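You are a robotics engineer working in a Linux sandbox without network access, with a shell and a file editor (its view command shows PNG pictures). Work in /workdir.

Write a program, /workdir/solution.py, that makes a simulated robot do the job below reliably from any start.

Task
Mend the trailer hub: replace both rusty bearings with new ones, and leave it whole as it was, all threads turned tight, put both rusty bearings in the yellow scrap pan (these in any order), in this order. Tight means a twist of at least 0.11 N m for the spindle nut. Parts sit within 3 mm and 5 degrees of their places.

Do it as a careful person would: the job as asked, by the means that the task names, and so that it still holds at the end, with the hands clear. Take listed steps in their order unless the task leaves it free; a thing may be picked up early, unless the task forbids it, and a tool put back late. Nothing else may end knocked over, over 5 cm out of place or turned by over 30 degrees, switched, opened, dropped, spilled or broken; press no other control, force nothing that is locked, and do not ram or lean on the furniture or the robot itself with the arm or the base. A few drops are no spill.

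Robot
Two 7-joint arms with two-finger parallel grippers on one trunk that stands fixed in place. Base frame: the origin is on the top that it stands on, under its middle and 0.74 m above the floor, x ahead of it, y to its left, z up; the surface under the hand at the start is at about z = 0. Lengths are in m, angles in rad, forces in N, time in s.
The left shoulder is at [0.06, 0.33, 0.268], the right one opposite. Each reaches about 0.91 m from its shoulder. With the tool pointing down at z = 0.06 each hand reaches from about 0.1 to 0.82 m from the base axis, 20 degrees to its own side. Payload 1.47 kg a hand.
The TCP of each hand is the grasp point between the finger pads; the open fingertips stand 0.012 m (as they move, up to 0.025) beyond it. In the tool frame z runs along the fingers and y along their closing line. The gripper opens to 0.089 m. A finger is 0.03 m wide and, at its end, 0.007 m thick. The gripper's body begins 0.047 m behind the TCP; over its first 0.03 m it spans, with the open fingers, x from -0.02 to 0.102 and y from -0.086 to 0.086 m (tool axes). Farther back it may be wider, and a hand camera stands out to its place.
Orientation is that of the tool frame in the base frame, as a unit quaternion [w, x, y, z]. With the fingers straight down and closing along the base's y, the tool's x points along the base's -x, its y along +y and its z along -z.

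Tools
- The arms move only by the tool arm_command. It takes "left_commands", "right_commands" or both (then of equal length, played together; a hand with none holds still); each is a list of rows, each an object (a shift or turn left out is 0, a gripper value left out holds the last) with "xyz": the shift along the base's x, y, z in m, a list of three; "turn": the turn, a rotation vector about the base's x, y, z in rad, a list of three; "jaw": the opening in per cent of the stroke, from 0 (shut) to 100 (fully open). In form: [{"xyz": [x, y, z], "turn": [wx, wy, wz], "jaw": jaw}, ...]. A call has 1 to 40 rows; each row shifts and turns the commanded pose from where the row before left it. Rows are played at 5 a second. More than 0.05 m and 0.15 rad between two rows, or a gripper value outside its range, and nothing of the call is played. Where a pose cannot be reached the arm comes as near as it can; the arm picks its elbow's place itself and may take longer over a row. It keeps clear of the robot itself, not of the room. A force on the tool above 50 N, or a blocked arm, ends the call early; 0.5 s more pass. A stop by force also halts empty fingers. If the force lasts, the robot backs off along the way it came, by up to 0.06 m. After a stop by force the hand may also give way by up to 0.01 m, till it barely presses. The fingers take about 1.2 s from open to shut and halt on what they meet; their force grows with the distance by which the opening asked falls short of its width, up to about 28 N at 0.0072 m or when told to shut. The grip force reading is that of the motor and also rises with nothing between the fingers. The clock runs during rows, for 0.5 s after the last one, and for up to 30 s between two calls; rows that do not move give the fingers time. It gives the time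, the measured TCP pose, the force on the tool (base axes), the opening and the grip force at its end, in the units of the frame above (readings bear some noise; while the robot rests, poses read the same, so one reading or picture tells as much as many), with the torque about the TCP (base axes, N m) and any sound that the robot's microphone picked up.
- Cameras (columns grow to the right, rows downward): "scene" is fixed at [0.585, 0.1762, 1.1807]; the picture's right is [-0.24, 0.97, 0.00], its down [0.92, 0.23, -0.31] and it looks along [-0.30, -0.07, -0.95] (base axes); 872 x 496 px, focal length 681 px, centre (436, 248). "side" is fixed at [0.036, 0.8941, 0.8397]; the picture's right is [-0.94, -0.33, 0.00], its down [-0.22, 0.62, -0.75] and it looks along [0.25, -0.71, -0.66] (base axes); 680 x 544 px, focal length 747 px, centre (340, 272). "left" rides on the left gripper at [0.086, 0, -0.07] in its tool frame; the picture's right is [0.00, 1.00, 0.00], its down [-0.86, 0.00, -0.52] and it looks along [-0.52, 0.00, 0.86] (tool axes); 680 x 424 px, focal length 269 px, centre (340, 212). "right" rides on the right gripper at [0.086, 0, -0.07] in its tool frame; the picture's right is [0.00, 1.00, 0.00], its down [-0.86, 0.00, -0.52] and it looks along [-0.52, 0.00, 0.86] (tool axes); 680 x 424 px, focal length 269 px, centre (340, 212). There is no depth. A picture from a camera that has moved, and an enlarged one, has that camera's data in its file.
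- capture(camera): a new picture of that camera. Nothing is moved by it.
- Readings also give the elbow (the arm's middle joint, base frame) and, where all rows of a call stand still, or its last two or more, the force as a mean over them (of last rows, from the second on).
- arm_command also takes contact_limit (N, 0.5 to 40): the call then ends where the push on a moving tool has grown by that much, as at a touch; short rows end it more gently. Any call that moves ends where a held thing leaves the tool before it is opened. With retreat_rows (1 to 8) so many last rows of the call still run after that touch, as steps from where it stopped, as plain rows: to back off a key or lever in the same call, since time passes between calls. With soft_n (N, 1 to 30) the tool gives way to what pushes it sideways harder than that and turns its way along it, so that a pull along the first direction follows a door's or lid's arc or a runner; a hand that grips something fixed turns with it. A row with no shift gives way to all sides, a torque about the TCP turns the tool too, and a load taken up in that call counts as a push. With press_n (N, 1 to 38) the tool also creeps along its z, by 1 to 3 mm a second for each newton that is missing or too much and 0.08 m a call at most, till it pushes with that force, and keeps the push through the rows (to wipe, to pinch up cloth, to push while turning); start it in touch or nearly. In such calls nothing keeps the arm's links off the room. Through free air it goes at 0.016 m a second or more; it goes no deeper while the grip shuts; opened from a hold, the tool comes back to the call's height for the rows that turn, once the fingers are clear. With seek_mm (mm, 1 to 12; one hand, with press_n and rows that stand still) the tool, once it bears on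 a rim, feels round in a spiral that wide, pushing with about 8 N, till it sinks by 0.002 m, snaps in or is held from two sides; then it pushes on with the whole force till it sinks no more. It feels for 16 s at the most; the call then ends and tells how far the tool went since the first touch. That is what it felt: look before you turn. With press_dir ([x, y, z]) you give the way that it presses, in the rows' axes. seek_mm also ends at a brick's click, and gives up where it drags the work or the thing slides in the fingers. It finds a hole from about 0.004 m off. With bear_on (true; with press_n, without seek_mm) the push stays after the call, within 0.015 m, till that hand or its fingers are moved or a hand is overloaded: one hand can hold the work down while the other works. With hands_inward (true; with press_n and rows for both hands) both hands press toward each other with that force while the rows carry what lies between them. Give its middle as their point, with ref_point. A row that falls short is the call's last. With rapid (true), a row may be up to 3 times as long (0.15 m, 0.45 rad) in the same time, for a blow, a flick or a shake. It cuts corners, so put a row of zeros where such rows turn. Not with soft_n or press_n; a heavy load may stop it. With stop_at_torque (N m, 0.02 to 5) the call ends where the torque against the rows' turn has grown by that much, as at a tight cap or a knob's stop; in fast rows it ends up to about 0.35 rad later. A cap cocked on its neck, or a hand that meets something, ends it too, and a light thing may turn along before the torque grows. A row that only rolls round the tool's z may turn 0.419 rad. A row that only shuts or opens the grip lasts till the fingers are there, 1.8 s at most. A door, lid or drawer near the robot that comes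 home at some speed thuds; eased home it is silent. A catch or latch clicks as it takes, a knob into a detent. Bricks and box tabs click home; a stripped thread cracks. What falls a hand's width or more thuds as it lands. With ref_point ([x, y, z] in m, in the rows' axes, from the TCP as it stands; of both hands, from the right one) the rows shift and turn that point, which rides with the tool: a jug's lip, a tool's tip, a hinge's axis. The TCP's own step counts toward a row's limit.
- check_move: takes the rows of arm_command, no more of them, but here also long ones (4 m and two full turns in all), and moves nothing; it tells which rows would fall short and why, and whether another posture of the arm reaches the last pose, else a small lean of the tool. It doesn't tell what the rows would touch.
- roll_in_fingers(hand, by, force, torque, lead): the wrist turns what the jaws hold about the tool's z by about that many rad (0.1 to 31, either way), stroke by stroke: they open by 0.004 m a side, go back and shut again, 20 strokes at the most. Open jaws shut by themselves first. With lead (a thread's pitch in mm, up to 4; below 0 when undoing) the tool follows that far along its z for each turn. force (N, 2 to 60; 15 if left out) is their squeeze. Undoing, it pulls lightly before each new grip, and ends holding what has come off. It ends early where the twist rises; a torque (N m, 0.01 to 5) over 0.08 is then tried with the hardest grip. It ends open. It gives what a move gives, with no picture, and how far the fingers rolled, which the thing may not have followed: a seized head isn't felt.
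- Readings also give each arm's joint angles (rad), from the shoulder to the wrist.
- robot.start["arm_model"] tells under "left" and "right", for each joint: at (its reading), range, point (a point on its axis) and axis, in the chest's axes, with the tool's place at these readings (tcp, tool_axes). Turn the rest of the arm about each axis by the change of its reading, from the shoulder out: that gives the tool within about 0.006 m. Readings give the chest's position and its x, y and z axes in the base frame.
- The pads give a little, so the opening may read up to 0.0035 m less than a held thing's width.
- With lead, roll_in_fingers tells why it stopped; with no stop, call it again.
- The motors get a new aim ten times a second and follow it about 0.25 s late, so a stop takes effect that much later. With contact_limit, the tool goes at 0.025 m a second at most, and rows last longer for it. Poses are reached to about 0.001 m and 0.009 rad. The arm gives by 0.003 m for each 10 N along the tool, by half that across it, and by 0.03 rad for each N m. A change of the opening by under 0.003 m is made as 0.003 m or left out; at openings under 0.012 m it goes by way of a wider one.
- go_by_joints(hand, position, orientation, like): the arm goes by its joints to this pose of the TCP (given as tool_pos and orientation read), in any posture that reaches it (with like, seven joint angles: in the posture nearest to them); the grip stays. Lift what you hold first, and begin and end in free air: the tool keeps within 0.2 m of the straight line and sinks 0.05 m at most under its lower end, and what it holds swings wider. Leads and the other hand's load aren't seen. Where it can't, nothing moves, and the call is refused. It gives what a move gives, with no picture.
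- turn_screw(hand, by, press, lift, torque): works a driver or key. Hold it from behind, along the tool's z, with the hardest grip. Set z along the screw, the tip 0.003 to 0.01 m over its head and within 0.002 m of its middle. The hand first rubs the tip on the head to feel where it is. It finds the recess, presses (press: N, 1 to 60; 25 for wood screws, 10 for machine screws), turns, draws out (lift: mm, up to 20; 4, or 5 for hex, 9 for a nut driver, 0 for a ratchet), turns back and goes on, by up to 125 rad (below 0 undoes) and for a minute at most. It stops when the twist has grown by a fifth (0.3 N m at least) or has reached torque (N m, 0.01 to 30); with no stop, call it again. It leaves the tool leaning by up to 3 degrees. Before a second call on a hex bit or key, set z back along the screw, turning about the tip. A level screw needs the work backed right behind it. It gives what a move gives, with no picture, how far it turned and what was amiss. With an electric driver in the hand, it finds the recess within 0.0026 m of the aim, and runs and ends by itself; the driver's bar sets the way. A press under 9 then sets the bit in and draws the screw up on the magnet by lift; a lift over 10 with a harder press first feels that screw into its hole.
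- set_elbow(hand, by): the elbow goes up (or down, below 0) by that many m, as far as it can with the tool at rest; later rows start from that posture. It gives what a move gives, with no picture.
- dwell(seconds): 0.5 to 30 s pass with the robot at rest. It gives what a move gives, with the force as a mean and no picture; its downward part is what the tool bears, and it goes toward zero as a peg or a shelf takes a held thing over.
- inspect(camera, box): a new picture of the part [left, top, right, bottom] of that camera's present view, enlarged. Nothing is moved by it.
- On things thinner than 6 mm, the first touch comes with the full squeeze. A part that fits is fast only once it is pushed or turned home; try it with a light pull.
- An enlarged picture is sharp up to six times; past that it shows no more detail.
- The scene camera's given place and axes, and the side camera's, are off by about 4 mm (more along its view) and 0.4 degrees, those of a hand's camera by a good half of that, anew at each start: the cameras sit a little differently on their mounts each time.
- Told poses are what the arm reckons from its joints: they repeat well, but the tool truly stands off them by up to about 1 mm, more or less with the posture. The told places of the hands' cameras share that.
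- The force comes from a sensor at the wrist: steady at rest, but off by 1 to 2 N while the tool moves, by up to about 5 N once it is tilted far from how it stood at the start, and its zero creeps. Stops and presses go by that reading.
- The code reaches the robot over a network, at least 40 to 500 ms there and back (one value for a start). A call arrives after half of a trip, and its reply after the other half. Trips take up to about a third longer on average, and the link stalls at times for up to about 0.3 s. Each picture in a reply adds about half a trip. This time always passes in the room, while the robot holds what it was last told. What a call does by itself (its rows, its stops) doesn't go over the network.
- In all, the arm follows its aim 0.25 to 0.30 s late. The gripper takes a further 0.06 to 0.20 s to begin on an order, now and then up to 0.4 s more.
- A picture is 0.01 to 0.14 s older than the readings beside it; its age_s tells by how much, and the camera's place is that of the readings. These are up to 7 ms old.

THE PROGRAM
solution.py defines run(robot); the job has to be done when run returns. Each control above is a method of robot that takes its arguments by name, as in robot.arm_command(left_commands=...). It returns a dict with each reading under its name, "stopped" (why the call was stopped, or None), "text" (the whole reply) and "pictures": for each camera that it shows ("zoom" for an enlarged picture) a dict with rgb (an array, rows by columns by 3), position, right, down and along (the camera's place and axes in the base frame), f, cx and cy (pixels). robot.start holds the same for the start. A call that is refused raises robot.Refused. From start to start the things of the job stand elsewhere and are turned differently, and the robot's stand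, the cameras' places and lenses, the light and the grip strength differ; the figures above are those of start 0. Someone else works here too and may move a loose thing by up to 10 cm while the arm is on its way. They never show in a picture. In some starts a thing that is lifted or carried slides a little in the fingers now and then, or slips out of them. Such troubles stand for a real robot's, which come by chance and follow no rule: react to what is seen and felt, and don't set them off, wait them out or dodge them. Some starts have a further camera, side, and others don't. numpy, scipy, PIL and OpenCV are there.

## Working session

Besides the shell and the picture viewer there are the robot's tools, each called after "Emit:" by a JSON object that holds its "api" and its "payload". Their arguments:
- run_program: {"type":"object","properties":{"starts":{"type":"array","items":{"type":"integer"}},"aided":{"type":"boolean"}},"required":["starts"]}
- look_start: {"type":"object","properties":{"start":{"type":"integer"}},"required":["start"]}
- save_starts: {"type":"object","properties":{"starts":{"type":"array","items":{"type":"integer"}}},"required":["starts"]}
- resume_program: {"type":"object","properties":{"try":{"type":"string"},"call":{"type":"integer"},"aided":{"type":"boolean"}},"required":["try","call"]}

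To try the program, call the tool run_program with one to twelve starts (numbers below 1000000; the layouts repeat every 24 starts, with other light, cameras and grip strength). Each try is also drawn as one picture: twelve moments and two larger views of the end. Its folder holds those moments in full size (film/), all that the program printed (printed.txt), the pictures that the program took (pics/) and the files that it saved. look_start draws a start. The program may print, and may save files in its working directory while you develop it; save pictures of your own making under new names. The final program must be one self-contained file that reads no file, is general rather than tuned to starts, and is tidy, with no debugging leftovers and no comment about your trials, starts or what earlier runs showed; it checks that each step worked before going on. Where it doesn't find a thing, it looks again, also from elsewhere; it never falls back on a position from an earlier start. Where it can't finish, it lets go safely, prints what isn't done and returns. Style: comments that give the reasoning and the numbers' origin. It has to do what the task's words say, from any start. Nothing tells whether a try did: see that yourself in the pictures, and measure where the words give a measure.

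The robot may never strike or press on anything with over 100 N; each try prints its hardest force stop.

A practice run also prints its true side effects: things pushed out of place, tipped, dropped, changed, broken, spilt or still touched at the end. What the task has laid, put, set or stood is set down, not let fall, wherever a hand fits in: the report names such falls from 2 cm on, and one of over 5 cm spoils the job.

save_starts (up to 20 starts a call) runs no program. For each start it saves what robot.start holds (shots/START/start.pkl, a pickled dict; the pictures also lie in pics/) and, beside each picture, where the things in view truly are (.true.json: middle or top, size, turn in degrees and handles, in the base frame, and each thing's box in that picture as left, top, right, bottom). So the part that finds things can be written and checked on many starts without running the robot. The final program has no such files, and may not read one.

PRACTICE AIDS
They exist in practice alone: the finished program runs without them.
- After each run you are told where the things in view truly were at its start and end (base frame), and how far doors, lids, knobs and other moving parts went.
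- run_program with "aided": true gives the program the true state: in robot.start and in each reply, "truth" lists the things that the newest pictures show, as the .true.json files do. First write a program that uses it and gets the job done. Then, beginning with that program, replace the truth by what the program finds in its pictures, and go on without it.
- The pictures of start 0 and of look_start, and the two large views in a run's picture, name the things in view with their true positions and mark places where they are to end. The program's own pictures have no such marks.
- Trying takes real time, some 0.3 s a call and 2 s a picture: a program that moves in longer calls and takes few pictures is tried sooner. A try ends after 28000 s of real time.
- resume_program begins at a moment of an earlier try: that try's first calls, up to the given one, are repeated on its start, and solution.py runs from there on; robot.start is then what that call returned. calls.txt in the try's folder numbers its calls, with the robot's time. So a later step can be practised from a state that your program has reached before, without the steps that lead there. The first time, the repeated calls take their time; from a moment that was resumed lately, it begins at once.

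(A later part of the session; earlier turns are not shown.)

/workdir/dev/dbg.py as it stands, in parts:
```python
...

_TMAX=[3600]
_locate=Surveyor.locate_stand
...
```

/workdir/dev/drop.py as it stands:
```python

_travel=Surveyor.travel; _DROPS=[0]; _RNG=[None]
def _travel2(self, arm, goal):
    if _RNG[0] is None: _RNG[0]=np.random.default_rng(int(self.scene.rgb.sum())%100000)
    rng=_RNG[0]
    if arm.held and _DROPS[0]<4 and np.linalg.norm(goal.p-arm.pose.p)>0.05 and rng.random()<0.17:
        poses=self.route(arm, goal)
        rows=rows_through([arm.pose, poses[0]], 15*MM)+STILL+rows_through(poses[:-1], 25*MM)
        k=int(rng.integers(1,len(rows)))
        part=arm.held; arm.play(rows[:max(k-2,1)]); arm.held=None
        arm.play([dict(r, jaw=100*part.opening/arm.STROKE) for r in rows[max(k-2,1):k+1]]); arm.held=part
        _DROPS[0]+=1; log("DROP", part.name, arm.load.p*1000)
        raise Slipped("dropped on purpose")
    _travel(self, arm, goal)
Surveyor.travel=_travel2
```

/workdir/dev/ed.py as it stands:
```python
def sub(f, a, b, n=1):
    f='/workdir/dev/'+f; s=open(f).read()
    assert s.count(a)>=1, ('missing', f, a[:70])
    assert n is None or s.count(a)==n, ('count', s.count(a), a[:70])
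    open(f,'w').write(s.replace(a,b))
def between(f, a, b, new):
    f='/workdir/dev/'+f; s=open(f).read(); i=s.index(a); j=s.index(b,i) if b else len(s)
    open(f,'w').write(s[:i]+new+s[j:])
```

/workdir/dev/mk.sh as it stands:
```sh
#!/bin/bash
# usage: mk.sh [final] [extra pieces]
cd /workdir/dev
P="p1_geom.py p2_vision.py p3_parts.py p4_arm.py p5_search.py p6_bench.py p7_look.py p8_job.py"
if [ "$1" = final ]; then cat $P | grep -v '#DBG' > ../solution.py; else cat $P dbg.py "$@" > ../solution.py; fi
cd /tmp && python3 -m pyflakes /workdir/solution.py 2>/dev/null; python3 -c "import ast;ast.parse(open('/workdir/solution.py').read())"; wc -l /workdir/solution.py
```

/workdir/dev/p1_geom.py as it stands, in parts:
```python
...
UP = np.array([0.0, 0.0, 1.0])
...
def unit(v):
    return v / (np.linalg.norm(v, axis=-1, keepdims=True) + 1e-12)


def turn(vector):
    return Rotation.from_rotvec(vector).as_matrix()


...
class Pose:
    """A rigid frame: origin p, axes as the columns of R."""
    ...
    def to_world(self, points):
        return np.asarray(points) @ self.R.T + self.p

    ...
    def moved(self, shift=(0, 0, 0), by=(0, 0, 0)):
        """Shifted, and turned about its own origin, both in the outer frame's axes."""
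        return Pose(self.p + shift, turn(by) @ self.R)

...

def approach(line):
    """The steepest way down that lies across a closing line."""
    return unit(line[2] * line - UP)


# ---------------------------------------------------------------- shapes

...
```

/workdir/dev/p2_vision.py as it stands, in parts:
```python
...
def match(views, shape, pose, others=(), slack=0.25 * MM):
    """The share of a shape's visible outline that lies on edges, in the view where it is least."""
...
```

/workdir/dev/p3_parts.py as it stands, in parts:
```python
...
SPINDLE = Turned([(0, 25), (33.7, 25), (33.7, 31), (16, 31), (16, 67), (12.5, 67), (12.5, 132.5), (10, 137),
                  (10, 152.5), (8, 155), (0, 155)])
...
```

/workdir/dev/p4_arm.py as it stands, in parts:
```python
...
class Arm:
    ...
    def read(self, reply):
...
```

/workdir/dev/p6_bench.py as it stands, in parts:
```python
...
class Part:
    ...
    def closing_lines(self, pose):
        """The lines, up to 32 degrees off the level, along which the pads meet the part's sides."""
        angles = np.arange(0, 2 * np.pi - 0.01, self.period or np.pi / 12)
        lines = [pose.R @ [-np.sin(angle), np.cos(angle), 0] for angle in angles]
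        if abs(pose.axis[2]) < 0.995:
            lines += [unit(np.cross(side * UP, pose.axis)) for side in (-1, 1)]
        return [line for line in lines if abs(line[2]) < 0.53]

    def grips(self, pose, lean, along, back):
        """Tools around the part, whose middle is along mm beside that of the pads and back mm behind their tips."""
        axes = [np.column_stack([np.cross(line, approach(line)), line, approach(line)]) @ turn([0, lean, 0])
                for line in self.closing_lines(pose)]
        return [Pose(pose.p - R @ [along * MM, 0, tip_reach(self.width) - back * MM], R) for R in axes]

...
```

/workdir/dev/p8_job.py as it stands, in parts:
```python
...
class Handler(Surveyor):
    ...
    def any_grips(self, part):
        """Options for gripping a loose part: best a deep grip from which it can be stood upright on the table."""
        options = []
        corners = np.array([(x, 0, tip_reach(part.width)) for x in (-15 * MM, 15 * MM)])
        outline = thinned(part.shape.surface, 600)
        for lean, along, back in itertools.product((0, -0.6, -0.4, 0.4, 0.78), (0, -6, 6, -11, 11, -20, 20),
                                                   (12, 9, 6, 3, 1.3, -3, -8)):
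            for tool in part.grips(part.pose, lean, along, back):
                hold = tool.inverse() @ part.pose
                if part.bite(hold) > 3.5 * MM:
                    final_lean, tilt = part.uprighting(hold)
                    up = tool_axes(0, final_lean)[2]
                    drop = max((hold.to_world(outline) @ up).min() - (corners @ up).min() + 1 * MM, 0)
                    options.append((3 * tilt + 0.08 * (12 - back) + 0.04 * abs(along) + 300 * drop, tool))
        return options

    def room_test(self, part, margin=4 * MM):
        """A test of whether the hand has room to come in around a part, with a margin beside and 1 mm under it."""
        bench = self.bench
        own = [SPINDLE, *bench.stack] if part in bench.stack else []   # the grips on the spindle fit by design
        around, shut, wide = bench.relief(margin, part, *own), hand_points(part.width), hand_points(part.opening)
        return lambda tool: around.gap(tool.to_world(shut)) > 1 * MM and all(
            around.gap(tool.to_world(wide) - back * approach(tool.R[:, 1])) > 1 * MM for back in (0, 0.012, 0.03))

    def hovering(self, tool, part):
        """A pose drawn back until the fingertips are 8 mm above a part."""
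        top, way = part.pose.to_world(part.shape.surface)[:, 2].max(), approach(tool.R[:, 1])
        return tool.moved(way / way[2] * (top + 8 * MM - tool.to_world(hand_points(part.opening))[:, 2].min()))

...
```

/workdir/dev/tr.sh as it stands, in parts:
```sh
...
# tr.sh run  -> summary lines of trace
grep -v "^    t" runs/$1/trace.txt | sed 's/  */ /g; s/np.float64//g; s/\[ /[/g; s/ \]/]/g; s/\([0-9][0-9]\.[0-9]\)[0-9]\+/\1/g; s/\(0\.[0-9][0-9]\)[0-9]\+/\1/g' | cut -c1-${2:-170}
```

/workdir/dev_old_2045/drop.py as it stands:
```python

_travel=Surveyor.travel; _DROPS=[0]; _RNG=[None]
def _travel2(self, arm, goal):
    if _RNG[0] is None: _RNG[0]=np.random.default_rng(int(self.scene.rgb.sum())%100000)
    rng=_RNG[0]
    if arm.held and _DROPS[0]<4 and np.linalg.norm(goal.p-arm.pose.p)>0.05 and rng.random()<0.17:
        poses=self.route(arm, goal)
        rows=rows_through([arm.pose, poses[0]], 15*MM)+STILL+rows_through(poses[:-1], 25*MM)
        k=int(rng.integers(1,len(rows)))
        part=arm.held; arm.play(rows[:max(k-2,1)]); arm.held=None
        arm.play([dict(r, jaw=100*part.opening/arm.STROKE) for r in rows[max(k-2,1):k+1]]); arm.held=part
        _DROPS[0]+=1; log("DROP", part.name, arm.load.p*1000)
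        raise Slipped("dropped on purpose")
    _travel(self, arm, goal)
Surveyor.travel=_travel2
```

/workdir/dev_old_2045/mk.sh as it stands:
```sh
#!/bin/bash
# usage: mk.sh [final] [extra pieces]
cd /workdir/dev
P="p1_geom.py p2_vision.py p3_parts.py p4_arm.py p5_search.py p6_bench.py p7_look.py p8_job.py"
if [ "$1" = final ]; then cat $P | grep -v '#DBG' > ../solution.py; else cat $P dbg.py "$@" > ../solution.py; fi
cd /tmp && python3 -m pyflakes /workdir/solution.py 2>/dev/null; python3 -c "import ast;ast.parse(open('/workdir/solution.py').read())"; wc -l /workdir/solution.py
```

```bash
cd /workdir/dev && python3 - <<'EOF'
exec(open('/workdir/dev/ed.py').read())
between('p1_geom.py','def approach(line)','# ---------------------------------------------------------------- shapes','')
between('p6_bench.py','        axes = [np.column_stack','        return [Pose(pose.p - R','''        downs = [(line, unit(line[2] * line - UP)) for line in self.closing_lines(pose)]
        axes = [np.column_stack([np.cross(line, down), line, down]) @ turn([0, lean, 0]) for line, down in downs]
''')
sub('p8_job.py','back * approach(tool.R[:, 1])','back * tool.axis')
between('p8_job.py','        """A pose drawn back until','        return tool.moved(way','''        """A pose drawn back until the hand is 8 mm above a part: along the fingers, or along the spindle."""
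        top, way = part.pose.to_world(part.shape.surface)[:, 2].max(), UP if part in self.bench.stack else tool.axis
''')
sub('p8_job.py','(0, -0.6, -0.4, 0.4, 0.78), (0','(0, -0.6, -0.4, 0.4, 0.6, 0.78), (0')
EOF
./mk.sh drop.py; sed -i "s/for run,name in .*/for run,name in (('032_start52','spacer'),('032_start53','hub body'),('032_start71','spacer')):/" /tmp/t23.py; python3 /tmp/t23.py 2>&1 | sed 's/np.float64//g'
```

```text
2034 /workdir/solution.py
032_start52 spacer score 0.74 [398.8153 278.3716  26.9038] tilt 1.13 [-0.4993 -0.7521  0.4301] truth (array([0.399, 0.278, 0.028]), 65.0) t 8.3
  options 2186 t 0.6
  margin 4 0 t 0.5 []
  margin 2 2 t 0.5 [((3.58), 'tilt 0.48 side -0.46', 'res 0.26', 'bite 5.2'), ((4.67), 'tilt 0.48 side 0.46', 'res 0.66', 'bite 5.2')]
  margin 0 97 t 0.7 [((1.92), 'tilt 0.47 side -0.25', 'res 0.00', 'bite 6.7'), ((2.06), 'tilt 0.60 side -0.01', 'res 0.00', 'bite 8.0'), ((2.24), 'tilt 0.78 side 0.00', 'res 0.00', 'bite 9.2')]
032_start53 hub body score 0.47 [282.309   26.136   53.3347] tilt 2.20 [ 0.3643  0.7217 -0.5886] truth (array([0.281, 0.027, 0.053]), 126.0) t 35.2
  options 697 t 0.2
  margin 4 695 t 1.0 [((4.08), 'tilt 0.60 side 0.00', 'res 0.80', 'bite 11.4'), ((4.1), 'tilt 0.62 side -0.15', 'res 0.81', 'bite 11.3'), ((4.32), 'tilt 0.60 side 0.00', 'res 0.80', 'bite 8.6')]
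  margin 2 695 t 0.9 [((4.08), 'tilt 0.60 side 0.00', 'res 0.80', 'bite 11.4'), ((4.1), 'tilt 0.62 side -0.15', 'res 0.81', 'bite 11.3'), ((4.32), 'tilt 0.60 side 0.00', 'res 0.80', 'bite 8.6')]
  margin 0 695 t 0.9 [((4.08), 'tilt 0.60 side 0.00', 'res 0.80', 'bite 11.4'), ((4.1), 'tilt 0.62 side -0.15', 'res 0.81', 'bite 11.3'), ((4.32), 'tilt 0.60 side 0.00', 'res 0.80', 'bite 8.6')]
032_start71 spacer score 0.68 [341.4907 252.845   31.3936] tilt 1.56 [-0.9992 -0.0385  0.0118] truth (array([0.34 , 0.254, 0.031]), 90.0) t 9.2
  options 2196 t 0.5
  margin 4 172 t 0.8 [((2.36), 'tilt 0.00 side 0.00', 'res 0.78', 'bite 12.0'), ((2.36), 'tilt 0.00 side -0.00', 'res 0.78', 'bite 12.0'), ((2.6), 'tilt 0.00 side 0.00', 'res 0.78', 'bite 12.0')]
  margin 2 200 t 0.8 [((2.21), 'tilt 0.40 side 0.00', 'res 0.38', 'bite 9.0'), ((2.21), 'tilt 0.40 side -0.00', 'res 0.38', 'bite 9.0'), ((2.27), 'tilt 0.40 side 0.00', 'res 0.38', 'bite 6.2')]
  margin 0 220 t 0.8 [((1.79), 'tilt 0.40 side 0.00', 'res 0.38', 'bite 10.6'), ((1.79), 'tilt 0.40 side -0.00', 'res 0.38', 'bite 10.6'), ((2.03), 'tilt 0.40 side 0.00', 'res 0.38', 'bite 7.6')]
```

```bash
cd /workdir; n=$(grep -n "hub body does not go down" runs/032_start65/trace.txt | head -1 | cut -d: -f1); sed -n "$((n-32)),$((n+2))p" runs/032_start65/trace.txt | sed 's/  */ /g' | cut -c1-190; grep -E "SANK hub|HOLD hub" runs/03*/trace.txt runs/027*/trace.txt | cut -c1-170
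```

```text
 CHOSE left [0.22 0.082 0.16 ] yaw 2.09 tilt 0.0 cost 0.0
 t1035/1785 l n9 d[ -1.9 3.1 -91.3] w-0.01 -> [220.2 82.3 178.1] hd2.10 F[ 0.3 0.3 -0.1] T-0.01 w73.6 j[ 1.1 -0.6 -0.1 2.7 -0. 1. -0. ] 
 t1036/1786 l n2 d[ -0.5 0.2 -18.2] w0.00 [8] -> [219.4 82.7 160.3] hd2.10 F[0.1 0.4 0.2] T-0.01 w73.6 j[ 1.1 -0.5 -0.1 2.7 -0. 0.9 -0. ] 
 CHOSE left [0.22 0.082 0.16 ] yaw -2.09 tilt 0.0 cost 0.42
 t1042/1794 l n22 d[ 0.3 -0.2 16.2] w2.09 -> [219.2 83. 176.8] hd-2.10 F[0.2 0.4 0. ] T-0.01 w73.6 j[ 0.6 -0.6 0.3 2.7 0.2 1. 1.9] 
 t1043/1796 l n2 d[ 0.5 -0.5 -16.9] w0.00 [8] -> [219.5 82.6 159.3] hd-2.10 F[0.3 0.4 0.1] T-0.01 w73.6 j[ 0.6 -0.6 0.4 2.7 0.2 1. 1.9] 
EXAMINED hub body [219.7 82.458 43.885] [219.955 81.939 44.038] tilt 0.002 score 0.48 rust 0.0
 CHOSE left [0.22 0.082 0.063] yaw 2.59 tilt 0.0 cost 0.02
 t1066/1837 l n17 d[ 0.5 -0.7 -40.8] w-1.59 -> [219.5 82.1 118.7] hd2.59 F[0. 0.3 0.4] T-0.01 w73.6 j[ 0.9 -0.4 0.1 2.8 0. 0.8 0.4] 
 t1067/1838 l n1 d[ 0.5 -0.2 -7.2] w0.00 [8] -> [220.3 81.8 111.4] hd2.59 F[0. 0.3 0.2] T-0.01 w73.6 j[ 0.9 -0.4 0.1 2.8 0. 0.7 0.4] 
 t1068/1839 l n1 d[0 0 0] w0.00 73.7 -> [220.3 81.6 111.6] hd2.59 F[0.1 0.2 0.3] T-0.01 w73.6 j[ 0.9 -0.4 0.1 2.8 0. 0.7 0.4] 
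CONFIRM hub body [219.766 81.926 43.855] [-0.189 -0.013 -0.183] 0.7
 t1071/1841 l n5 d[ -0.5 0.3 -15.3] w-0.00 [8] -> [219.7 82.3 96.2] hd2.59 F[0.2 0.6 0. ] T-0.01 w73.6 j[ 0.9 -0.4 0.1 2.8 0. 0.7 0.4] 
 t1074/1843 l n12 d[ 0.1 -0.4 -33.2] w0.00 [6] -> [219.7 82.6 62.8] hd2.59 F[0.1 0.6 0.4] T-0.01 w73.6 j[ 0.9 -0.3 0.1 2.9 0. 0.5 0.4] 
 t1075/1844 l n3 d[0 0 0] w0.00 -> [219.7 82.6 63. ] hd2.59 F[0.1 0.6 0.3] T-0.01 w73.6 j[ 0.9 -0.3 0.1 2.9 0. 0.5 0.4] 
 t1077/1848 l n1 d[0 0 0] w0.00 0.0 -> [219.8 82.5 63. ] hd2.59 F[0.4 1.1 0.8] T0.02 w58.9 j[ 0.9 -0.3 0.1 2.9 0. 0.5 0.4] 
 t1078/1851 l n3 d[0 0 0] w0.00 -> [219.8 82.5 63. ] hd2.59 F[0.9 1.7 0.4] T0.0 w58.9 j[ 0.9 -0.3 0.1 2.9 0. 0.5 0.4] 
 t1080/1855 l n4 d[0.1 0.2 0. ] w0.00 -> [219.8 82.5 63. ] hd2.59 F[0.7 0.2 0.3] T-0.04 w58.9 j[ 0.9 -0.3 0.1 2.9 0. 0.5 0.4] 
 CHOSE left [0.239 0.251 0.216] yaw 1.57 tilt 0.0 cost 0.85
 t1085/1863 l n22 d[ 19.6 168.6 158.1] w-1.02 -> [238.8 252.1 220.2] hd1.57 F[ 0.2 0.4 -3.9] T-0.01 w58.9 j[ 0.9 -1.2 -0.4 2.8 -0.3 1.5 -0.8] 
 t1086/1863 l n1 d[ 0.6 -1. -4.1] w0.00 [8] -> [240.1 250.4 216.8] hd1.57 F[ 0.2 0.5 -4. ] T-0.01 w58.9 j[ 0.9 -1.1 -0.4 2.8 -0.4 1.4 -0.8] 
HOLD hub body [-0.51 0.541 -0.169] 0.62 tilt -0.004 at [239.506 250.639 197.825]
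 TRUTH hub body (0.24, 0.25, 0.198) 180.0 0
 t1089/1868 l n4 d[ -0.1 0.2 -11.8] w0.00 [8] -> [239.3 251.2 205.3] hd1.57 F[ 0.1 0.3 -4.1] T-0.01 w58.9 j[ 0.9 -1.2 -0.4 2.9 -0.4 1.4 -0.8] 
 t1090/1869 l n1 d[ 0.3 -0.3 -0.2] w-0.00 [10] -> [240.2 250.4 205.2] hd1.57 F[ 0.1 0.4 -3.9] T-0.01 w58.9 j[ 0.9 -1.2 -0.4 2.8 -0.4 1.4 -0.8] 
 t1091/1870 l n3 d[0 0 0] w0.00 -> [240.1 250.4 205.1] hd1.57 F[ 0.1 0.3 -4. ] T-0.01 w58.9 j[ 0.9 -1.2 -0.4 2.9 -0.4 1.4 -0.8] 
 t1100/1881 l n40 d[ 0. 0. -78.4] w0.00 [4] -> [240. 250.5 125.2] hd1.57 F[ 0.4 0.4 -4. ] T-0.01 w58.9 j[ 0.9 -1.1 -0.5 3. -0.5 1.2 -0.8] 
 t1101/1884 l n6 d[ 0. 0. -11.8] w0.00 [4] -> [239.9 250.7 122.6] hd1.57 F[-0.1 0.4 -2.1] T-0.02 w58.9 j[ 0.9 -1.1 -0.5 3.1 -0.5 1.2 -0.8] ["stopped in row 3 (left hand): the force on the to
 t1103/1889 l n4 d[ 0. 0. -1.] w0.00 -> [240. 250.7 122.6] hd1.57 F[0.4 0.3 0. ] T-0.01 w58.9 j[ 0.9 -1.1 -0.5 3.1 -0.5 1.2 -0.8] 
 t1104/1896 l n4 d[ 0. 0. -1.] w0.00 -> [240.1 250.7 122.6] hd1.57 F[-1.2 0.6 3. ] T-0.02 w58.9 j[ 0.9 -1.1 -0.5 3.1 -0.5 1.2 -0.8] 
SANK hub body True 3.6
 t1109/1904 l n22 d[ 0. 0. 86.4] w0.00 [10] -> [240. 249.9 206.8] hd1.57 F[ 0. 0.5 -4. ] T-0.01 w58.9 j[ 0.9 -1.1 -0.4 2.8 -0.4 1.4 -0.8] 
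TROUBLE the hub body does not go down to its seat
 TRUTH hub body (0.24, 0.249, 0.184) 178.0 0
 CHOSE left [0.221 0.078 0.063] yaw 1.57 tilt 0.0 cost 0.43
runs/032_start54/trace.txt:HOLD hub body [-0.168 -0.603 -0.015] 0.47 tilt 0.0 at [239.577 249.469 196.737]
runs/032_start54/trace.txt:SANK hub body True -0.2
runs/032_start61/trace.txt:HOLD hub body [-0.386 -0.349  0.676] 0.5 tilt -0.003 at [238.774 250.064 196.585]
runs/032_start61/trace.txt:SANK hub body True -0.8
runs/032_start65/trace.txt:HOLD hub body [-0.51   0.541 -0.169] 0.62 tilt -0.004 at [239.506 250.639 197.825]
runs/032_start65/trace.txt:SANK hub body True 3.6
runs/032_start65/trace.txt:HOLD hub body [0.379 0.642 3.503] 0.64 tilt -0.005 at [238.759 251.197 193.174]
runs/032_start65/trace.txt:SANK hub body True 0.1
runs/032_start66/trace.txt:HOLD hub body [-0.443  0.017  0.272] 0.53 tilt -0.002 at [242.296 350.197 196.667]
runs/032_start66/trace.txt:SANK hub body True -0.3
runs/032_start70/trace.txt:HOLD hub body [-0.639 -0.151  0.257] 0.54 tilt -0.005 at [239.596 250.778 196.739]
runs/032_start70/trace.txt:SANK hub body True -0.5
runs/032_start71/trace.txt:HOLD hub body [-0.553 -0.837  0.775] 0.6 tilt -0.004 at [242.364 249.488 196.524]
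runs/032_start71/trace.txt:SANK hub body True -0.1
runs/027_start1/trace.txt:HOLD hub body [ 0.631 -0.808 -0.095] 0.51 tilt -0.0 at [241.724 252.207 197.049]
runs/027_start1/trace.txt:SANK hub body True -0.4
runs/027_start26/trace.txt:HOLD hub body [-0.88  -0.51   0.149] 0.48 tilt -0.001 at [237.577 251.588 197.092]
runs/027_start26/trace.txt:SANK hub body True -0.1
runs/027_start27/trace.txt:HOLD hub body [-0.275  0.304 -0.23 ] 0.57 tilt 0.0 at [241.056 349.793 197.417]
runs/027_start27/trace.txt:SANK hub body True -0.7
runs/027_start29/trace.txt:HOLD hub body [-0.067  0.811 -0.009] 0.48 tilt -0.0 at [241.186 248.566 197.107]
runs/027_start29/trace.txt:SANK hub body True -0.4
runs/027_start34/trace.txt:HOLD hub body [-0.114 -0.531  0.143] 0.5 tilt -0.001 at [237.737 251.315 197.752]
runs/027_start34/trace.txt:SANK hub body True -0.4
```

```bash
cd /workdir/dev && sed -i 's/_TMAX=\[3600\]/_TMAX=[4500]/' dbg.py && ./mk.sh drop.py
```

```text
2034 /workdir/solution.py
```

Emit:
{"api": "run_program", "payload": {"starts": [48,49,50,55,56,57,58,60,62,64,67,69], "aided": true}}

```text
start 48: the program ran to its end; ended at 3254 s after 1334 calls; force stops 0; side effects: none; picture: runs/033_start48/film.png
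truly, at the start (base frame, m): new blue bearing middle [0.226, 0.197, 0.026], turned -138.0 degrees; new blue bearing middle [0.308, -0.186, 0.024], turned 92.0 degrees; hub body middle [0.24, 0.35, 0.1], turned -90.0 degrees; dust cap middle [0.24, 0.35, 0.144], turned -90.0 degrees; yellow scrap pan inside top [0.54, -0.17, 0.004], turned -90.0 degrees; hub leaflet middle [0.546, 0.212, 0.133], turned -100.0 degrees; hub board middle [0.28, 0.1, 0.009], turned -90.0 degrees; yellow scrap pan middle [0.54, -0.17, 0.014], turned -90.0 degrees; axle stand middle [0.24, 0.35, 0.085], turned -90.0 degrees
truly, at the end (base frame, m): new blue bearing middle [0.241, 0.35, 0.076], turned -94.0 degrees; new blue bearing middle [0.241, 0.35, 0.128], turned 167.0 degrees; hub body middle [0.241, 0.349, 0.1], turned 1.0 degrees; thrust washer middle [0.241, 0.35, 0.14], turned -34.0 degrees; spindle nut middle [0.241, 0.35, 0.151], turned 48.0 degrees; dust cap middle [0.241, 0.349, 0.144], turned 136.0 degrees; rusty bearing middle [0.54, -0.137, 0.013], turned 164.0 degrees; rusty bearing middle [0.539, -0.199, 0.013], turned 165.0 degrees; yellow scrap pan inside top [0.54, -0.17, 0.004], turned -90.0 degrees
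truly, parts that move: charger switch turns from 0 (shut) to 50 (open) degrees: -0 at the start, -0 to -0 on the way, -0 at the end
Trouble: dropped on purpose.
Trouble: dropped on purpose.
Trouble: dropped on purpose.
Trouble: dropped on purpose.
Trouble: the spindle nut is not to be found.
The hub is mended and both rusty bearings are in the pan.

start 49: the program ran to its end; ended at 783 s after 351 calls; force stops 0; side effects: none; picture: runs/033_start49/film.png
truly, at the start (base frame, m): new blue bearing middle [0.254, -0.175, 0.024], turned 45.0 degrees; new blue bearing middle [0.246, -0.062, 0.026], turned 108.0 degrees; hub body middle [0.24, 0.25, 0.1], turned -90.0 degrees; dust cap middle [0.24, 0.25, 0.144], turned -90.0 degrees; yellow scrap pan inside top [0.54, -0.27, 0.004], turned -90.0 degrees; hub board middle [0.28, 0.0, 0.009], turned -90.0 degrees; axle stand middle [0.24, 0.25, 0.085], turned -90.0 degrees; hub leaflet middle [0.532, 0.238, 0.133], turned -82.0 degrees; yellow scrap pan middle [0.54, -0.27, 0.014], turned -90.0 degrees
truly, at the end (base frame, m): new blue bearing middle [0.254, -0.175, 0.024], turned 45.0 degrees; new blue bearing middle [0.246, -0.062, 0.026], turned 108.0 degrees; hub body middle [0.24, 0.249, 0.1], turned -90.0 degrees; thrust washer middle [0.32, -0.063, 0.02], turned -123.0 degrees; spindle nut middle [0.341, 0.098, 0.025], turned 33.0 degrees; dust cap middle [0.279, 0.035, 0.042], turned -88.0 degrees; rusty bearing middle [0.24, 0.25, 0.128], turned -90.0 degrees; yellow scrap pan inside top [0.54, -0.27, 0.004], turned -90.0 degrees
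Trouble: the washer left the fingers.
Trouble: the fingers did not shut on the washer.
Trouble: the fingers did not shut on the washer.
Trouble: the fingers did not shut on the washer.
Trouble: the fingers did not shut on the washer.
Trouble: the fingers did not shut on the washer.
Giving up: the fingers did not shut on the washer.
Not done: taking the washer off; taking the rusty outer bearing off; taking the hub body off; taking the spacer off; taking the rusty inner bearing off; fitting the new inner bearing; fitting the spacer; fitting the hub body; fitting the new outer bearing; fitting the washer; fitting the spindle nut; fitting the dust cap; putting the rusty inner bearing in the pan; putting the rusty outer bearing in the pan; a last look at the pan, with the hands drawn back

start 50: the program ran to its end; ended at 1570 s after 821 calls; force stops 0; side effects: none; picture: runs/033_start50/film.png
truly, at the start (base frame, m): new blue bearing middle [0.328, -0.108, 0.026], turned -158.0 degrees; new blue bearing middle [0.208, -0.092, 0.026], turned 151.0 degrees; hub body middle [0.24, 0.25, 0.1], turned -90.0 degrees; dust cap middle [0.24, 0.25, 0.144], turned -90.0 degrees; yellow scrap pan inside top [0.54, -0.27, 0.004], turned -90.0 degrees; hub leaflet middle [0.544, 0.214, 0.133], turned -85.0 degrees; axle stand middle [0.24, 0.25, 0.085], turned -90.0 degrees
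truly, at the end (base frame, m): new blue bearing middle [0.241, 0.249, 0.076], turned 157.0 degrees; new blue bearing middle [0.241, 0.249, 0.128], turned -166.0 degrees; hub body middle [0.242, 0.249, 0.1], turned -91.0 degrees; thrust washer middle [0.264, 0.039, 0.02], turned -89.0 degrees; spindle nut middle [0.241, 0.249, 0.151], turned 79.0 degrees; dust cap middle [0.242, 0.249, 0.144], turned -62.0 degrees; rusty bearing middle [0.544, -0.239, 0.013], turned -28.0 degrees; rusty bearing middle [0.544, -0.299, 0.013], turned -75.0 degrees; yellow scrap pan inside top [0.54, -0.27, 0.004], turned -90.0 degrees
Trouble: the washer is not where it was.
Trouble: dropped on purpose.
The hub is mended and both rusty bearings are in the pan.

start 55: the program ran to its end; ended at 2004 s after 1093 calls; force stops 0; side effects: none; picture: runs/033_start55/film.png
truly, at the start (base frame, m): new blue bearing middle [0.336, -0.123, 0.026], turned 90.0 degrees; new blue bearing middle [0.202, -0.168, 0.024], turned 27.0 degrees; hub body middle [0.24, 0.25, 0.1], turned -90.0 degrees; dust cap middle [0.24, 0.25, 0.144], turned -90.0 degrees; yellow scrap pan inside top [0.54, -0.27, 0.004], turned -90.0 degrees; axle stand middle [0.24, 0.25, 0.085], turned -90.0 degrees; hub leaflet middle [0.517, 0.186, 0.133], turned -86.0 degrees; hub board middle [0.28, 0.0, 0.009], turned -90.0 degrees
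truly, at the end (base frame, m): new blue bearing middle [0.241, 0.249, 0.128], turned 118.0 degrees; new blue bearing middle [0.241, 0.249, 0.076], turned -1.0 degrees; hub body middle [0.241, 0.248, 0.1], turned -3.0 degrees; thrust washer middle [0.241, 0.249, 0.14], turned -63.0 degrees; spindle nut middle [0.241, 0.25, 0.15], turned -135.0 degrees; dust cap middle [0.241, 0.248, 0.144], turned -75.0 degrees; rusty bearing middle [0.541, -0.239, 0.013], turned -27.0 degrees; rusty bearing middle [0.541, -0.3, 0.013], turned -77.0 degrees; yellow scrap pan inside top [0.54, -0.27, 0.004], turned -90.0 degrees
Trouble: the rusty outer bearing left the fingers.
Trouble: dropped on purpose.
Trouble: the new inner bearing left the fingers.
Trouble: the new inner bearing left the fingers.
Trouble: dropped on purpose.
Trouble: dropped on purpose.
Trouble: the rusty inner bearing left the fingers.
The hub is mended and both rusty bearings are in the pan.

start 56: the program ran to its end; ended at 1127 s after 544 calls; force stops 0; side effects: none; picture: runs/033_start56/film.png
truly, at the start (base frame, m): new blue bearing middle [0.201, -0.05, 0.026], turned -3.0 degrees; new blue bearing middle [0.331, -0.243, 0.024], turned 123.0 degrees; hub body middle [0.24, 0.25, 0.1], turned -90.0 degrees; dust cap middle [0.24, 0.25, 0.144], turned -90.0 degrees; yellow scrap pan inside top [0.54, -0.27, 0.004], turned -90.0 degrees; hub leaflet middle [0.539, 0.103, 0.133], turned -91.0 degrees; axle stand middle [0.24, 0.25, 0.085], turned -90.0 degrees; charger switch middle [0.88, 0.102, 0.387], turned to -0.0 degrees (shut 0.0, open 50.0); yellow scrap pan middle [0.54, -0.27, 0.014], turned -90.0 degrees; hub board middle [0.28, 0.0, 0.009], turned -90.0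 degrees
truly, at the end (base frame, m): new blue bearing middle [0.219, 0.08, 0.076], turned -29.0 degrees; new blue bearing middle [0.331, -0.243, 0.024], turned 123.0 degrees; brass spacer middle [0.358, 0.24, 0.032], turned -93.0 degrees; hub body middle [0.22, 0.081, 0.044], turned -123.0 degrees; thrust washer middle [0.279, -0.059, 0.02], turned -90.0 degrees; spindle nut middle [0.339, 0.1, 0.025], turned 42.0 degrees; dust cap middle [0.339, 0.02, 0.042], turned -90.0 degrees; rusty bearing middle [0.238, -0.18, 0.024], turned -59.0 degrees; rusty bearing middle [0.339, -0.1, 0.026], turned -90.0 degrees; yellow scrap pan inside top [0.54, -0.27, 0.004], turned -90.0 degrees
truly, parts that move: charger switch turns from 0 (shut) to 50 (open) degrees: -0 at the start, -0 to -0 on the way, -0 at the end
Trouble: dropped on purpose.
Trouble: the left hand fell short of its place.
Trouble: the fingers did not shut on the new inner bearing.
Trouble: the fingers did not shut on the new inner bearing.
Trouble: the left hand fell short of its place.
Trouble: the fingers did not shut on the new inner bearing.
Trouble: the fingers did not shut on the new inner bearing.
Giving up: the fingers did not shut on the new inner bearing.
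Not done: fitting the new inner bearing; fitting the spacer; fitting the hub body; fitting the new outer bearing; fitting the washer; fitting the spindle nut; fitting the dust cap; putting the rusty inner bearing in the pan; putting the rusty outer bearing in the pan; a last look at the pan, with the hands drawn back

start 57: the program ran to its end; ended at 1613 s after 832 calls; force stops 0; side effects: none; picture: runs/033_start57/film.png
truly, at the start (base frame, m): new blue bearing middle [0.207, 0.043, 0.026], turned 165.0 degrees; new blue bearing middle [0.223, -0.068, 0.026], turned 66.0 degrees; hub body middle [0.24, 0.3, 0.1], turned -90.0 degrees; dust cap middle [0.24, 0.3, 0.144], turned -90.0 degrees; yellow scrap pan inside top [0.54, -0.22, 0.004], turned -90.0 degrees; hub board middle [0.28, 0.05, 0.009], turned -90.0 degrees; hub leaflet middle [0.514, 0.261, 0.133], turned -89.0 degrees
truly, at the end (base frame, m): new blue bearing middle [0.24, 0.3, 0.076], turned -106.0 degrees; new blue bearing middle [0.24, 0.299, 0.128], turned 120.0 degrees; hub body middle [0.239, 0.3, 0.1], turned -90.0 degrees; thrust washer middle [0.239, 0.299, 0.14], turned -61.0 degrees; spindle nut middle [0.24, 0.3, 0.15], turned 15.0 degrees; dust cap middle [0.239, 0.3, 0.144], turned -45.0 degrees; rusty bearing middle [0.541, -0.187, 0.013], turned 150.0 degrees; rusty bearing middle [0.541, -0.249, 0.013], turned -90.0 degrees; yellow scrap pan inside top [0.54, -0.22, 0.004], turned -90.0 degrees
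Trouble: dropped on purpose.
Trouble: the left hand met something.
The hub is mended and both rusty bearings are in the pan.

start 58: the program ran to its end; ended at 2265 s after 1126 calls; force stops 0; side effects: none; picture: runs/033_start58/film.png
truly, at the start (base frame, m): new blue bearing middle [0.305, -0.317, 0.024], turned 161.0 degrees; new blue bearing middle [0.333, -0.143, 0.026], turned 137.0 degrees; hub body middle [0.24, 0.25, 0.1], turned -90.0 degrees; dust cap middle [0.24, 0.25, 0.144], turned -90.0 degrees; yellow scrap pan inside top [0.54, -0.27, 0.004], turned -90.0 degrees; hub leaflet middle [0.513, 0.175, 0.133], turned -90.0 degrees; axle stand middle [0.24, 0.25, 0.085], turned -90.0 degrees
truly, at the end (base frame, m): new blue bearing middle [0.24, 0.25, 0.128], turned -124.0 degrees; new blue bearing middle [0.241, 0.25, 0.076], turned 120.0 degrees; hub body middle [0.241, 0.25, 0.1], turned -91.0 degrees; thrust washer middle [0.241, 0.25, 0.14], turned -167.0 degrees; spindle nut middle [0.241, 0.25, 0.15], turned -66.0 degrees; dust cap middle [0.241, 0.25, 0.144], turned -75.0 degrees; rusty bearing middle [0.539, -0.238, 0.013], turned -45.0 degrees; rusty bearing middle [0.54, -0.299, 0.013], turned -75.0 degrees; yellow scrap pan inside top [0.54, -0.27, 0.004], turned -90.0 degrees
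Trouble: dropped on purpose.
Trouble: dropped on purpose.
Trouble: dropped on purpose.
Trouble: dropped on purpose.
The hub is mended and both rusty bearings are in the pan.

start 60: the program ran to its end; ended at 743 s after 325 calls; force stops 0; side effects: none; picture: runs/033_start60/film.png
truly, at the start (base frame, m): new blue bearing middle [0.218, 0.105, 0.026], turned 163.0 degrees; new blue bearing middle [0.293, -0.225, 0.024], turned -112.0 degrees; hub body middle [0.24, 0.25, 0.1], turned -90.0 degrees; dust cap middle [0.24, 0.25, 0.144], turned -90.0 degrees; yellow scrap pan inside top [0.54, -0.27, 0.004], turned -90.0 degrees; hub leaflet middle [0.517, 0.112, 0.133], turned -89.0 degrees; axle stand middle [0.24, 0.25, 0.085], turned -90.0 degrees; hub board middle [0.28, 0.0, 0.009], turned -90.0 degrees
truly, at the end (base frame, m): new blue bearing middle [0.218, 0.105, 0.026], turned 163.0 degrees; new blue bearing middle [0.293, -0.225, 0.024], turned -112.0 degrees; hub body middle [0.242, 0.251, 0.1], turned -90.0 degrees; thrust washer middle [0.319, -0.01, 0.02], turned -89.0 degrees; spindle nut middle [0.28, -0.062, 0.025], turned -74.0 degrees; dust cap middle [0.22, -0.002, 0.042], turned -89.0 degrees; rusty bearing middle [0.241, 0.251, 0.128], turned -90.0 degrees; yellow scrap pan inside top [0.54, -0.27, 0.004], turned -90.0 degrees
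Trouble: dropped on purpose.
Trouble: the fingers did not shut on the washer.
Trouble: the fingers did not shut on the washer.
Trouble: the fingers did not shut on the washer.
Trouble: the fingers did not shut on the washer.
Trouble: the fingers did not shut on the washer.
Giving up: the fingers did not shut on the washer.
Not done: taking the washer off; taking the rusty outer bearing off; taking the hub body off; taking the spacer off; taking the rusty inner bearing off; fitting the new inner bearing; fitting the spacer; fitting the hub body; fitting the new outer bearing; fitting the washer; fitting the spindle nut; fitting the dust cap; putting the rusty inner bearing in the pan; putting the rusty outer bearing in the pan; a last look at the pan, with the hands drawn back

start 62: the program ran to its end; ended at 749 s after 331 calls; force stops 0; side effects: none; picture: runs/033_start62/film.png
truly, at the start (base frame, m): new blue bearing middle [0.207, -0.091, 0.026], turned 68.0 degrees; new blue bearing middle [0.311, -0.164, 0.024], turned -166.0 degrees; hub body middle [0.24, 0.25, 0.1], turned -90.0 degrees; dust cap middle [0.24, 0.25, 0.144], turned -90.0 degrees; yellow scrap pan inside top [0.54, -0.27, 0.004], turned -90.0 degrees; hub leaflet middle [0.527, 0.26, 0.133], turned -82.0 degrees; axle stand middle [0.24, 0.25, 0.085], turned -90.0 degrees; hub board middle [0.28, 0.0, 0.009], turned -90.0 degrees
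truly, at the end (base frame, m): new blue bearing middle [0.207, -0.091, 0.026], turned 68.0 degrees; new blue bearing middle [0.311, -0.164, 0.024], turned -166.0 degrees; hub body middle [0.241, 0.251, 0.1], turned -89.0 degrees; thrust washer middle [0.259, 0.155, 0.024], turned -52.0 degrees; spindle nut middle [0.339, 0.098, 0.025], turned -33.0 degrees; dust cap middle [0.339, 0.019, 0.042], turned -88.0 degrees; rusty bearing middle [0.24, 0.251, 0.128], turned -89.0 degrees; yellow scrap pan inside top [0.54, -0.27, 0.004], turned -90.0 degrees
Trouble: the washer left the fingers.
Trouble: the fingers did not shut on the washer.
Trouble: the fingers did not shut on the washer.
Trouble: the fingers did not shut on the washer.
Trouble: the fingers did not shut on the washer.
Trouble: the fingers did not shut on the washer.
Giving up: the fingers did not shut on the washer.
Not done: taking the washer off; taking the rusty outer bearing off; taking the hub body off; taking the spacer off; taking the rusty inner bearing off; fitting the new inner bearing; fitting the spacer; fitting the hub body; fitting the new outer bearing; fitting the washer; fitting the spindle nut; fitting the dust cap; putting the rusty inner bearing in the pan; putting the rusty outer bearing in the pan; a last look at the pan, with the hands drawn back

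start 64: the program ran to its end; ended at 2295 s after 1099 calls; force stops 0; side effects: none; picture: runs/033_start64/film.png
truly, at the start (base frame, m): new blue bearing middle [0.199, 0.071, 0.026], turned 155.0 degrees; new blue bearing middle [0.293, -0.223, 0.024], turned -139.0 degrees; hub body middle [0.24, 0.25, 0.1], turned -90.0 degrees; dust cap middle [0.24, 0.25, 0.144], turned -90.0 degrees; yellow scrap pan inside top [0.54, -0.27, 0.004], turned -90.0 degrees; hub leaflet middle [0.559, 0.217, 0.133], turned -95.0 degrees; axle stand middle [0.24, 0.25, 0.085], turned -90.0 degrees; hub board middle [0.28, 0.0, 0.009], turned -90.0 degrees
truly, at the end (base frame, m): new blue bearing middle [0.241, 0.252, 0.076], turned -132.0 degrees; new blue bearing middle [0.24, 0.252, 0.128], turned -109.0 degrees; hub body middle [0.24, 0.252, 0.1], turned -91.0 degrees; thrust washer middle [0.24, 0.252, 0.14], turned -95.0 degrees; spindle nut middle [0.241, 0.252, 0.15], turned -124.0 degrees; dust cap middle [0.24, 0.252, 0.144], turned 46.0 degrees; rusty bearing middle [0.544, -0.238, 0.013], turned -44.0 degrees; rusty bearing middle [0.543, -0.298, 0.013], turned -90.0 degrees; yellow scrap pan inside top [0.54, -0.27, 0.004], turned -90.0 degrees
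Trouble: dropped on purpose.
Trouble: dropped on purpose.
Trouble: dropped on purpose.
Trouble: the dust cap does not go down to its seat.
The hub is mended and both rusty bearings are in the pan.

start 67: the program ran to its end; ended at 2042 s after 984 calls; force stops 0; side effects: none; picture: runs/033_start67/film.png
truly, at the start (base frame, m): new blue bearing middle [0.236, -0.102, 0.026], turned 8.0 degrees; new blue bearing middle [0.335, -0.266, 0.024], turned 158.0 degrees; hub body middle [0.24, 0.25, 0.1], turned -90.0 degrees; dust cap middle [0.24, 0.25, 0.144], turned -90.0 degrees; yellow scrap pan inside top [0.54, -0.27, 0.004], turned -90.0 degrees; axle stand middle [0.24, 0.25, 0.085], turned -90.0 degrees; hub leaflet middle [0.53, 0.199, 0.133], turned -86.0 degrees
truly, at the end (base frame, m): new blue bearing middle [0.241, 0.248, 0.076], turned 143.0 degrees; new blue bearing middle [0.241, 0.248, 0.128], turned -172.0 degrees; hub body middle [0.241, 0.247, 0.1], turned -1.0 degrees; thrust washer middle [0.241, 0.248, 0.14], turned -45.0 degrees; spindle nut middle [0.241, 0.248, 0.151], turned 47.0 degrees; dust cap middle [0.241, 0.247, 0.144], turned -59.0 degrees; rusty bearing middle [0.54, -0.239, 0.013], turned -44.0 degrees; rusty bearing middle [0.539, -0.298, 0.013], turned -75.0 degrees; yellow scrap pan inside top [0.54, -0.27, 0.004], turned -90.0 degrees
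Trouble: dropped on purpose.
Trouble: dropped on purpose.
The hub is mended and both rusty bearings are in the pan.

start 69: the program ran to its end; ended at 1999 s after 917 calls; force stops 0; side effects: none; picture: runs/033_start69/film.png
truly, at the start (base frame, m): new blue bearing middle [0.281, -0.267, 0.024], turned 157.0 degrees; new blue bearing middle [0.191, -0.085, 0.026], turned 126.0 degrees; hub body middle [0.24, 0.25, 0.1], turned -90.0 degrees; dust cap middle [0.24, 0.25, 0.144], turned -90.0 degrees; yellow scrap pan inside top [0.54, -0.27, 0.004], turned -90.0 degrees; hub leaflet middle [0.543, 0.193, 0.133], turned -79.0 degrees; axle stand middle [0.24, 0.25, 0.085], turned -90.0 degrees; hub board middle [0.28, 0.0, 0.009], turned -90.0 degrees
truly, at the end (base frame, m): new blue bearing middle [0.24, 0.25, 0.128], turned -158.0 degrees; new blue bearing middle [0.24, 0.25, 0.076], turned 36.0 degrees; hub body middle [0.24, 0.249, 0.1], turned -90.0 degrees; thrust washer middle [0.24, 0.25, 0.14], turned -44.0 degrees; spindle nut middle [0.24, 0.25, 0.151], turned 109.0 degrees; dust cap middle [0.24, 0.249, 0.144], turned -31.0 degrees; rusty bearing middle [0.54, -0.239, 0.013], turned -45.0 degrees; rusty bearing middle [0.542, -0.299, 0.013], turned -90.0 degrees; yellow scrap pan inside top [0.54, -0.27, 0.004], turned -90.0 degrees
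Trouble: dropped on purpose.
Trouble: dropped on purpose.
The hub is mended and both rusty bearings are in the pan.
```

```bash
cd /workdir; grep -hE "ON SPINDLE|ABSENT" runs/033_*/trace.txt | sed 's/  */ /g; s/^ //' | sort | awk '{k=$1" "$2" "$3" "$4; print}' | python3 -c "
import sys,re,collections
d=collections.defaultdict(list)
for l in sys.stdin:
    m=re.match(r'(ON SPINDLE\?|ABSENT) ([a-z ]+) (-?[\d.]+) (-?[\d.]+|nan)',l); d[(m[2].replace('rusty ','R').replace('new ','N'),m[1])].append((float(m[3]),float(m[4])))
for k in sorted(d): print(k,' '.join('%.2f/%.2f'%x for x in sorted(d[k])))
"
```

```text
('Ninner bearing', 'ABSENT') 0.06/0.44 0.09/0.42 0.09/0.42 0.09/0.48 0.11/0.48 0.11/0.53 0.12/0.57 0.13/0.50 0.13/0.53 0.14/0.53
('Ninner bearing', 'ON SPINDLE?') 0.06/0.34 0.10/0.40 0.77/0.12 0.80/0.17 0.82/0.15 0.82/0.16 0.82/0.17 0.83/0.15 0.84/0.19 0.87/0.15
('Nouter bearing', 'ABSENT') 0.33/0.60 0.34/0.60 0.35/0.66 0.36/0.54 0.37/0.52 0.38/0.59 0.41/0.58 0.45/0.66
('Nouter bearing', 'ON SPINDLE?') 0.45/0.60 0.46/0.55 0.82/0.09 0.83/0.13 0.85/0.11 0.85/0.14 0.86/0.12 0.88/0.08 0.89/0.12 0.89/0.13
('Rinner bearing', 'ON SPINDLE?') 0.76/0.08 0.78/0.12 0.80/0.11 0.81/0.10 0.82/0.13 0.83/0.12 0.84/0.10 0.84/0.12 0.84/0.12
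('Router bearing', 'ON SPINDLE?') 0.38/0.46 0.38/0.53 0.77/0.10 0.78/0.09 0.79/0.10 0.80/0.10 0.81/0.08 0.84/0.09 0.84/0.11 0.84/0.12 0.86/0.10
('dust cap', 'ABSENT') 0.09/0.50 0.10/0.41 0.12/0.48 0.14/0.49 0.15/0.44 0.15/0.53 0.16/0.54 0.18/0.43 0.21/0.45
('dust cap', 'ON SPINDLE?') 0.12/0.44 0.17/0.39 0.20/0.25 0.20/0.55 0.65/0.02 0.65/0.03 0.66/0.02 0.66/0.03 0.67/0.02 0.67/0.02 0.68/0.02 0.69/0.02 0.69/0.03 0.75/0.02 0.75/0.02 0.76/0.03 0.77/0.03 0.80/0.03 0.82/0.05 0.83/0.00 0.83/0.02 0.83/0.04 0.84/0.00 0.84/0.00
('hub body', 'ABSENT') -0.00/0.57 0.00/0.58 0.01/0.55 0.02/0.47 0.02/0.51 0.02/0.57 0.03/0.55 0.03/0.57
('hub body', 'ON SPINDLE?') 0.02/0.58 0.04/0.49 0.05/0.49 0.05/0.56 0.63/0.00 0.67/0.02 0.68/0.01 0.70/-0.00 0.70/0.01 0.70/0.03 0.71/0.01 0.72/0.01 0.72/0.02 0.72/0.02 0.72/0.02 0.73/0.01 0.74/0.02 0.75/0.02 0.78/0.01 0.78/0.02 0.78/0.02
('spacer', 'ABSENT') 0.22/0.57 0.24/0.60 0.24/0.64 0.24/0.64 0.26/0.61 0.26/0.63 0.27/0.64 0.27/0.67
('spacer', 'ON SPINDLE?') 0.27/0.61 0.28/0.61 0.29/0.65 0.30/0.66 0.79/0.13 0.80/0.16 0.81/0.16 0.82/0.13 0.84/0.13 0.85/0.13 0.85/0.19 0.86/0.08 0.86/0.08 0.87/0.07 0.88/0.09 0.88/0.10 0.88/0.11 0.89/0.09 0.89/0.13 0.90/0.09 0.90/0.10 0.90/0.10 0.90/0.16 0.93/0.11 0.94/0.11
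('spindle nut', 'ABSENT') 0.01/0.34 0.06/0.40 0.08/0.19 0.10/0.30 0.10/0.46 0.17/0.28 0.18/0.22
('spindle nut', 'ON SPINDLE?') 0.10/0.48 0.56/0.03 0.58/0.01 0.61/0.08 0.63/0.03 0.71/0.01 0.71/0.02 0.72/0.03 0.73/0.01 0.73/0.05 0.75/0.03 0.77/0.03 0.77/0.04 0.80/-0.02 0.80/0.01 0.81/-0.01 0.81/0.00 0.81/0.03 0.81/0.04 0.83/0.03 0.85/0.05
('washer', 'ABSENT') 0.40/0.49 0.43/0.41 0.43/0.58 0.44/0.64 0.45/0.52 0.45/0.63 0.46/0.37 0.46/0.48
('washer', 'ON SPINDLE?') 0.40/0.57 0.42/0.34 0.42/0.37 0.42/0.56 0.43/0.41 0.44/0.34 0.44/0.41 0.45/0.36 0.45/0.37 0.45/0.38 0.46/0.37 0.46/0.37 0.46/0.41 0.46/0.50 0.47/0.32 0.47/0.36 0.47/0.41 0.48/0.36 0.48/0.40 0.49/0.29 0.49/0.42 0.51/0.27 0.51/0.49 0.55/0.36 0.57/0.35 0.64/0.05 0.72/0.04 0.72/0.06 0.72/0.06 0.74/0.06 0.75/0.07 0.76/0.07 0.78/0.04 0.78/0.07 0.80/0.10 0.81/0.05 0.82/0.08 0.83/0.08 0.84/0.04 0.85/0.05 0.86/0.08 0.87/0.06 0.87/0.10 0.91/0.07
```

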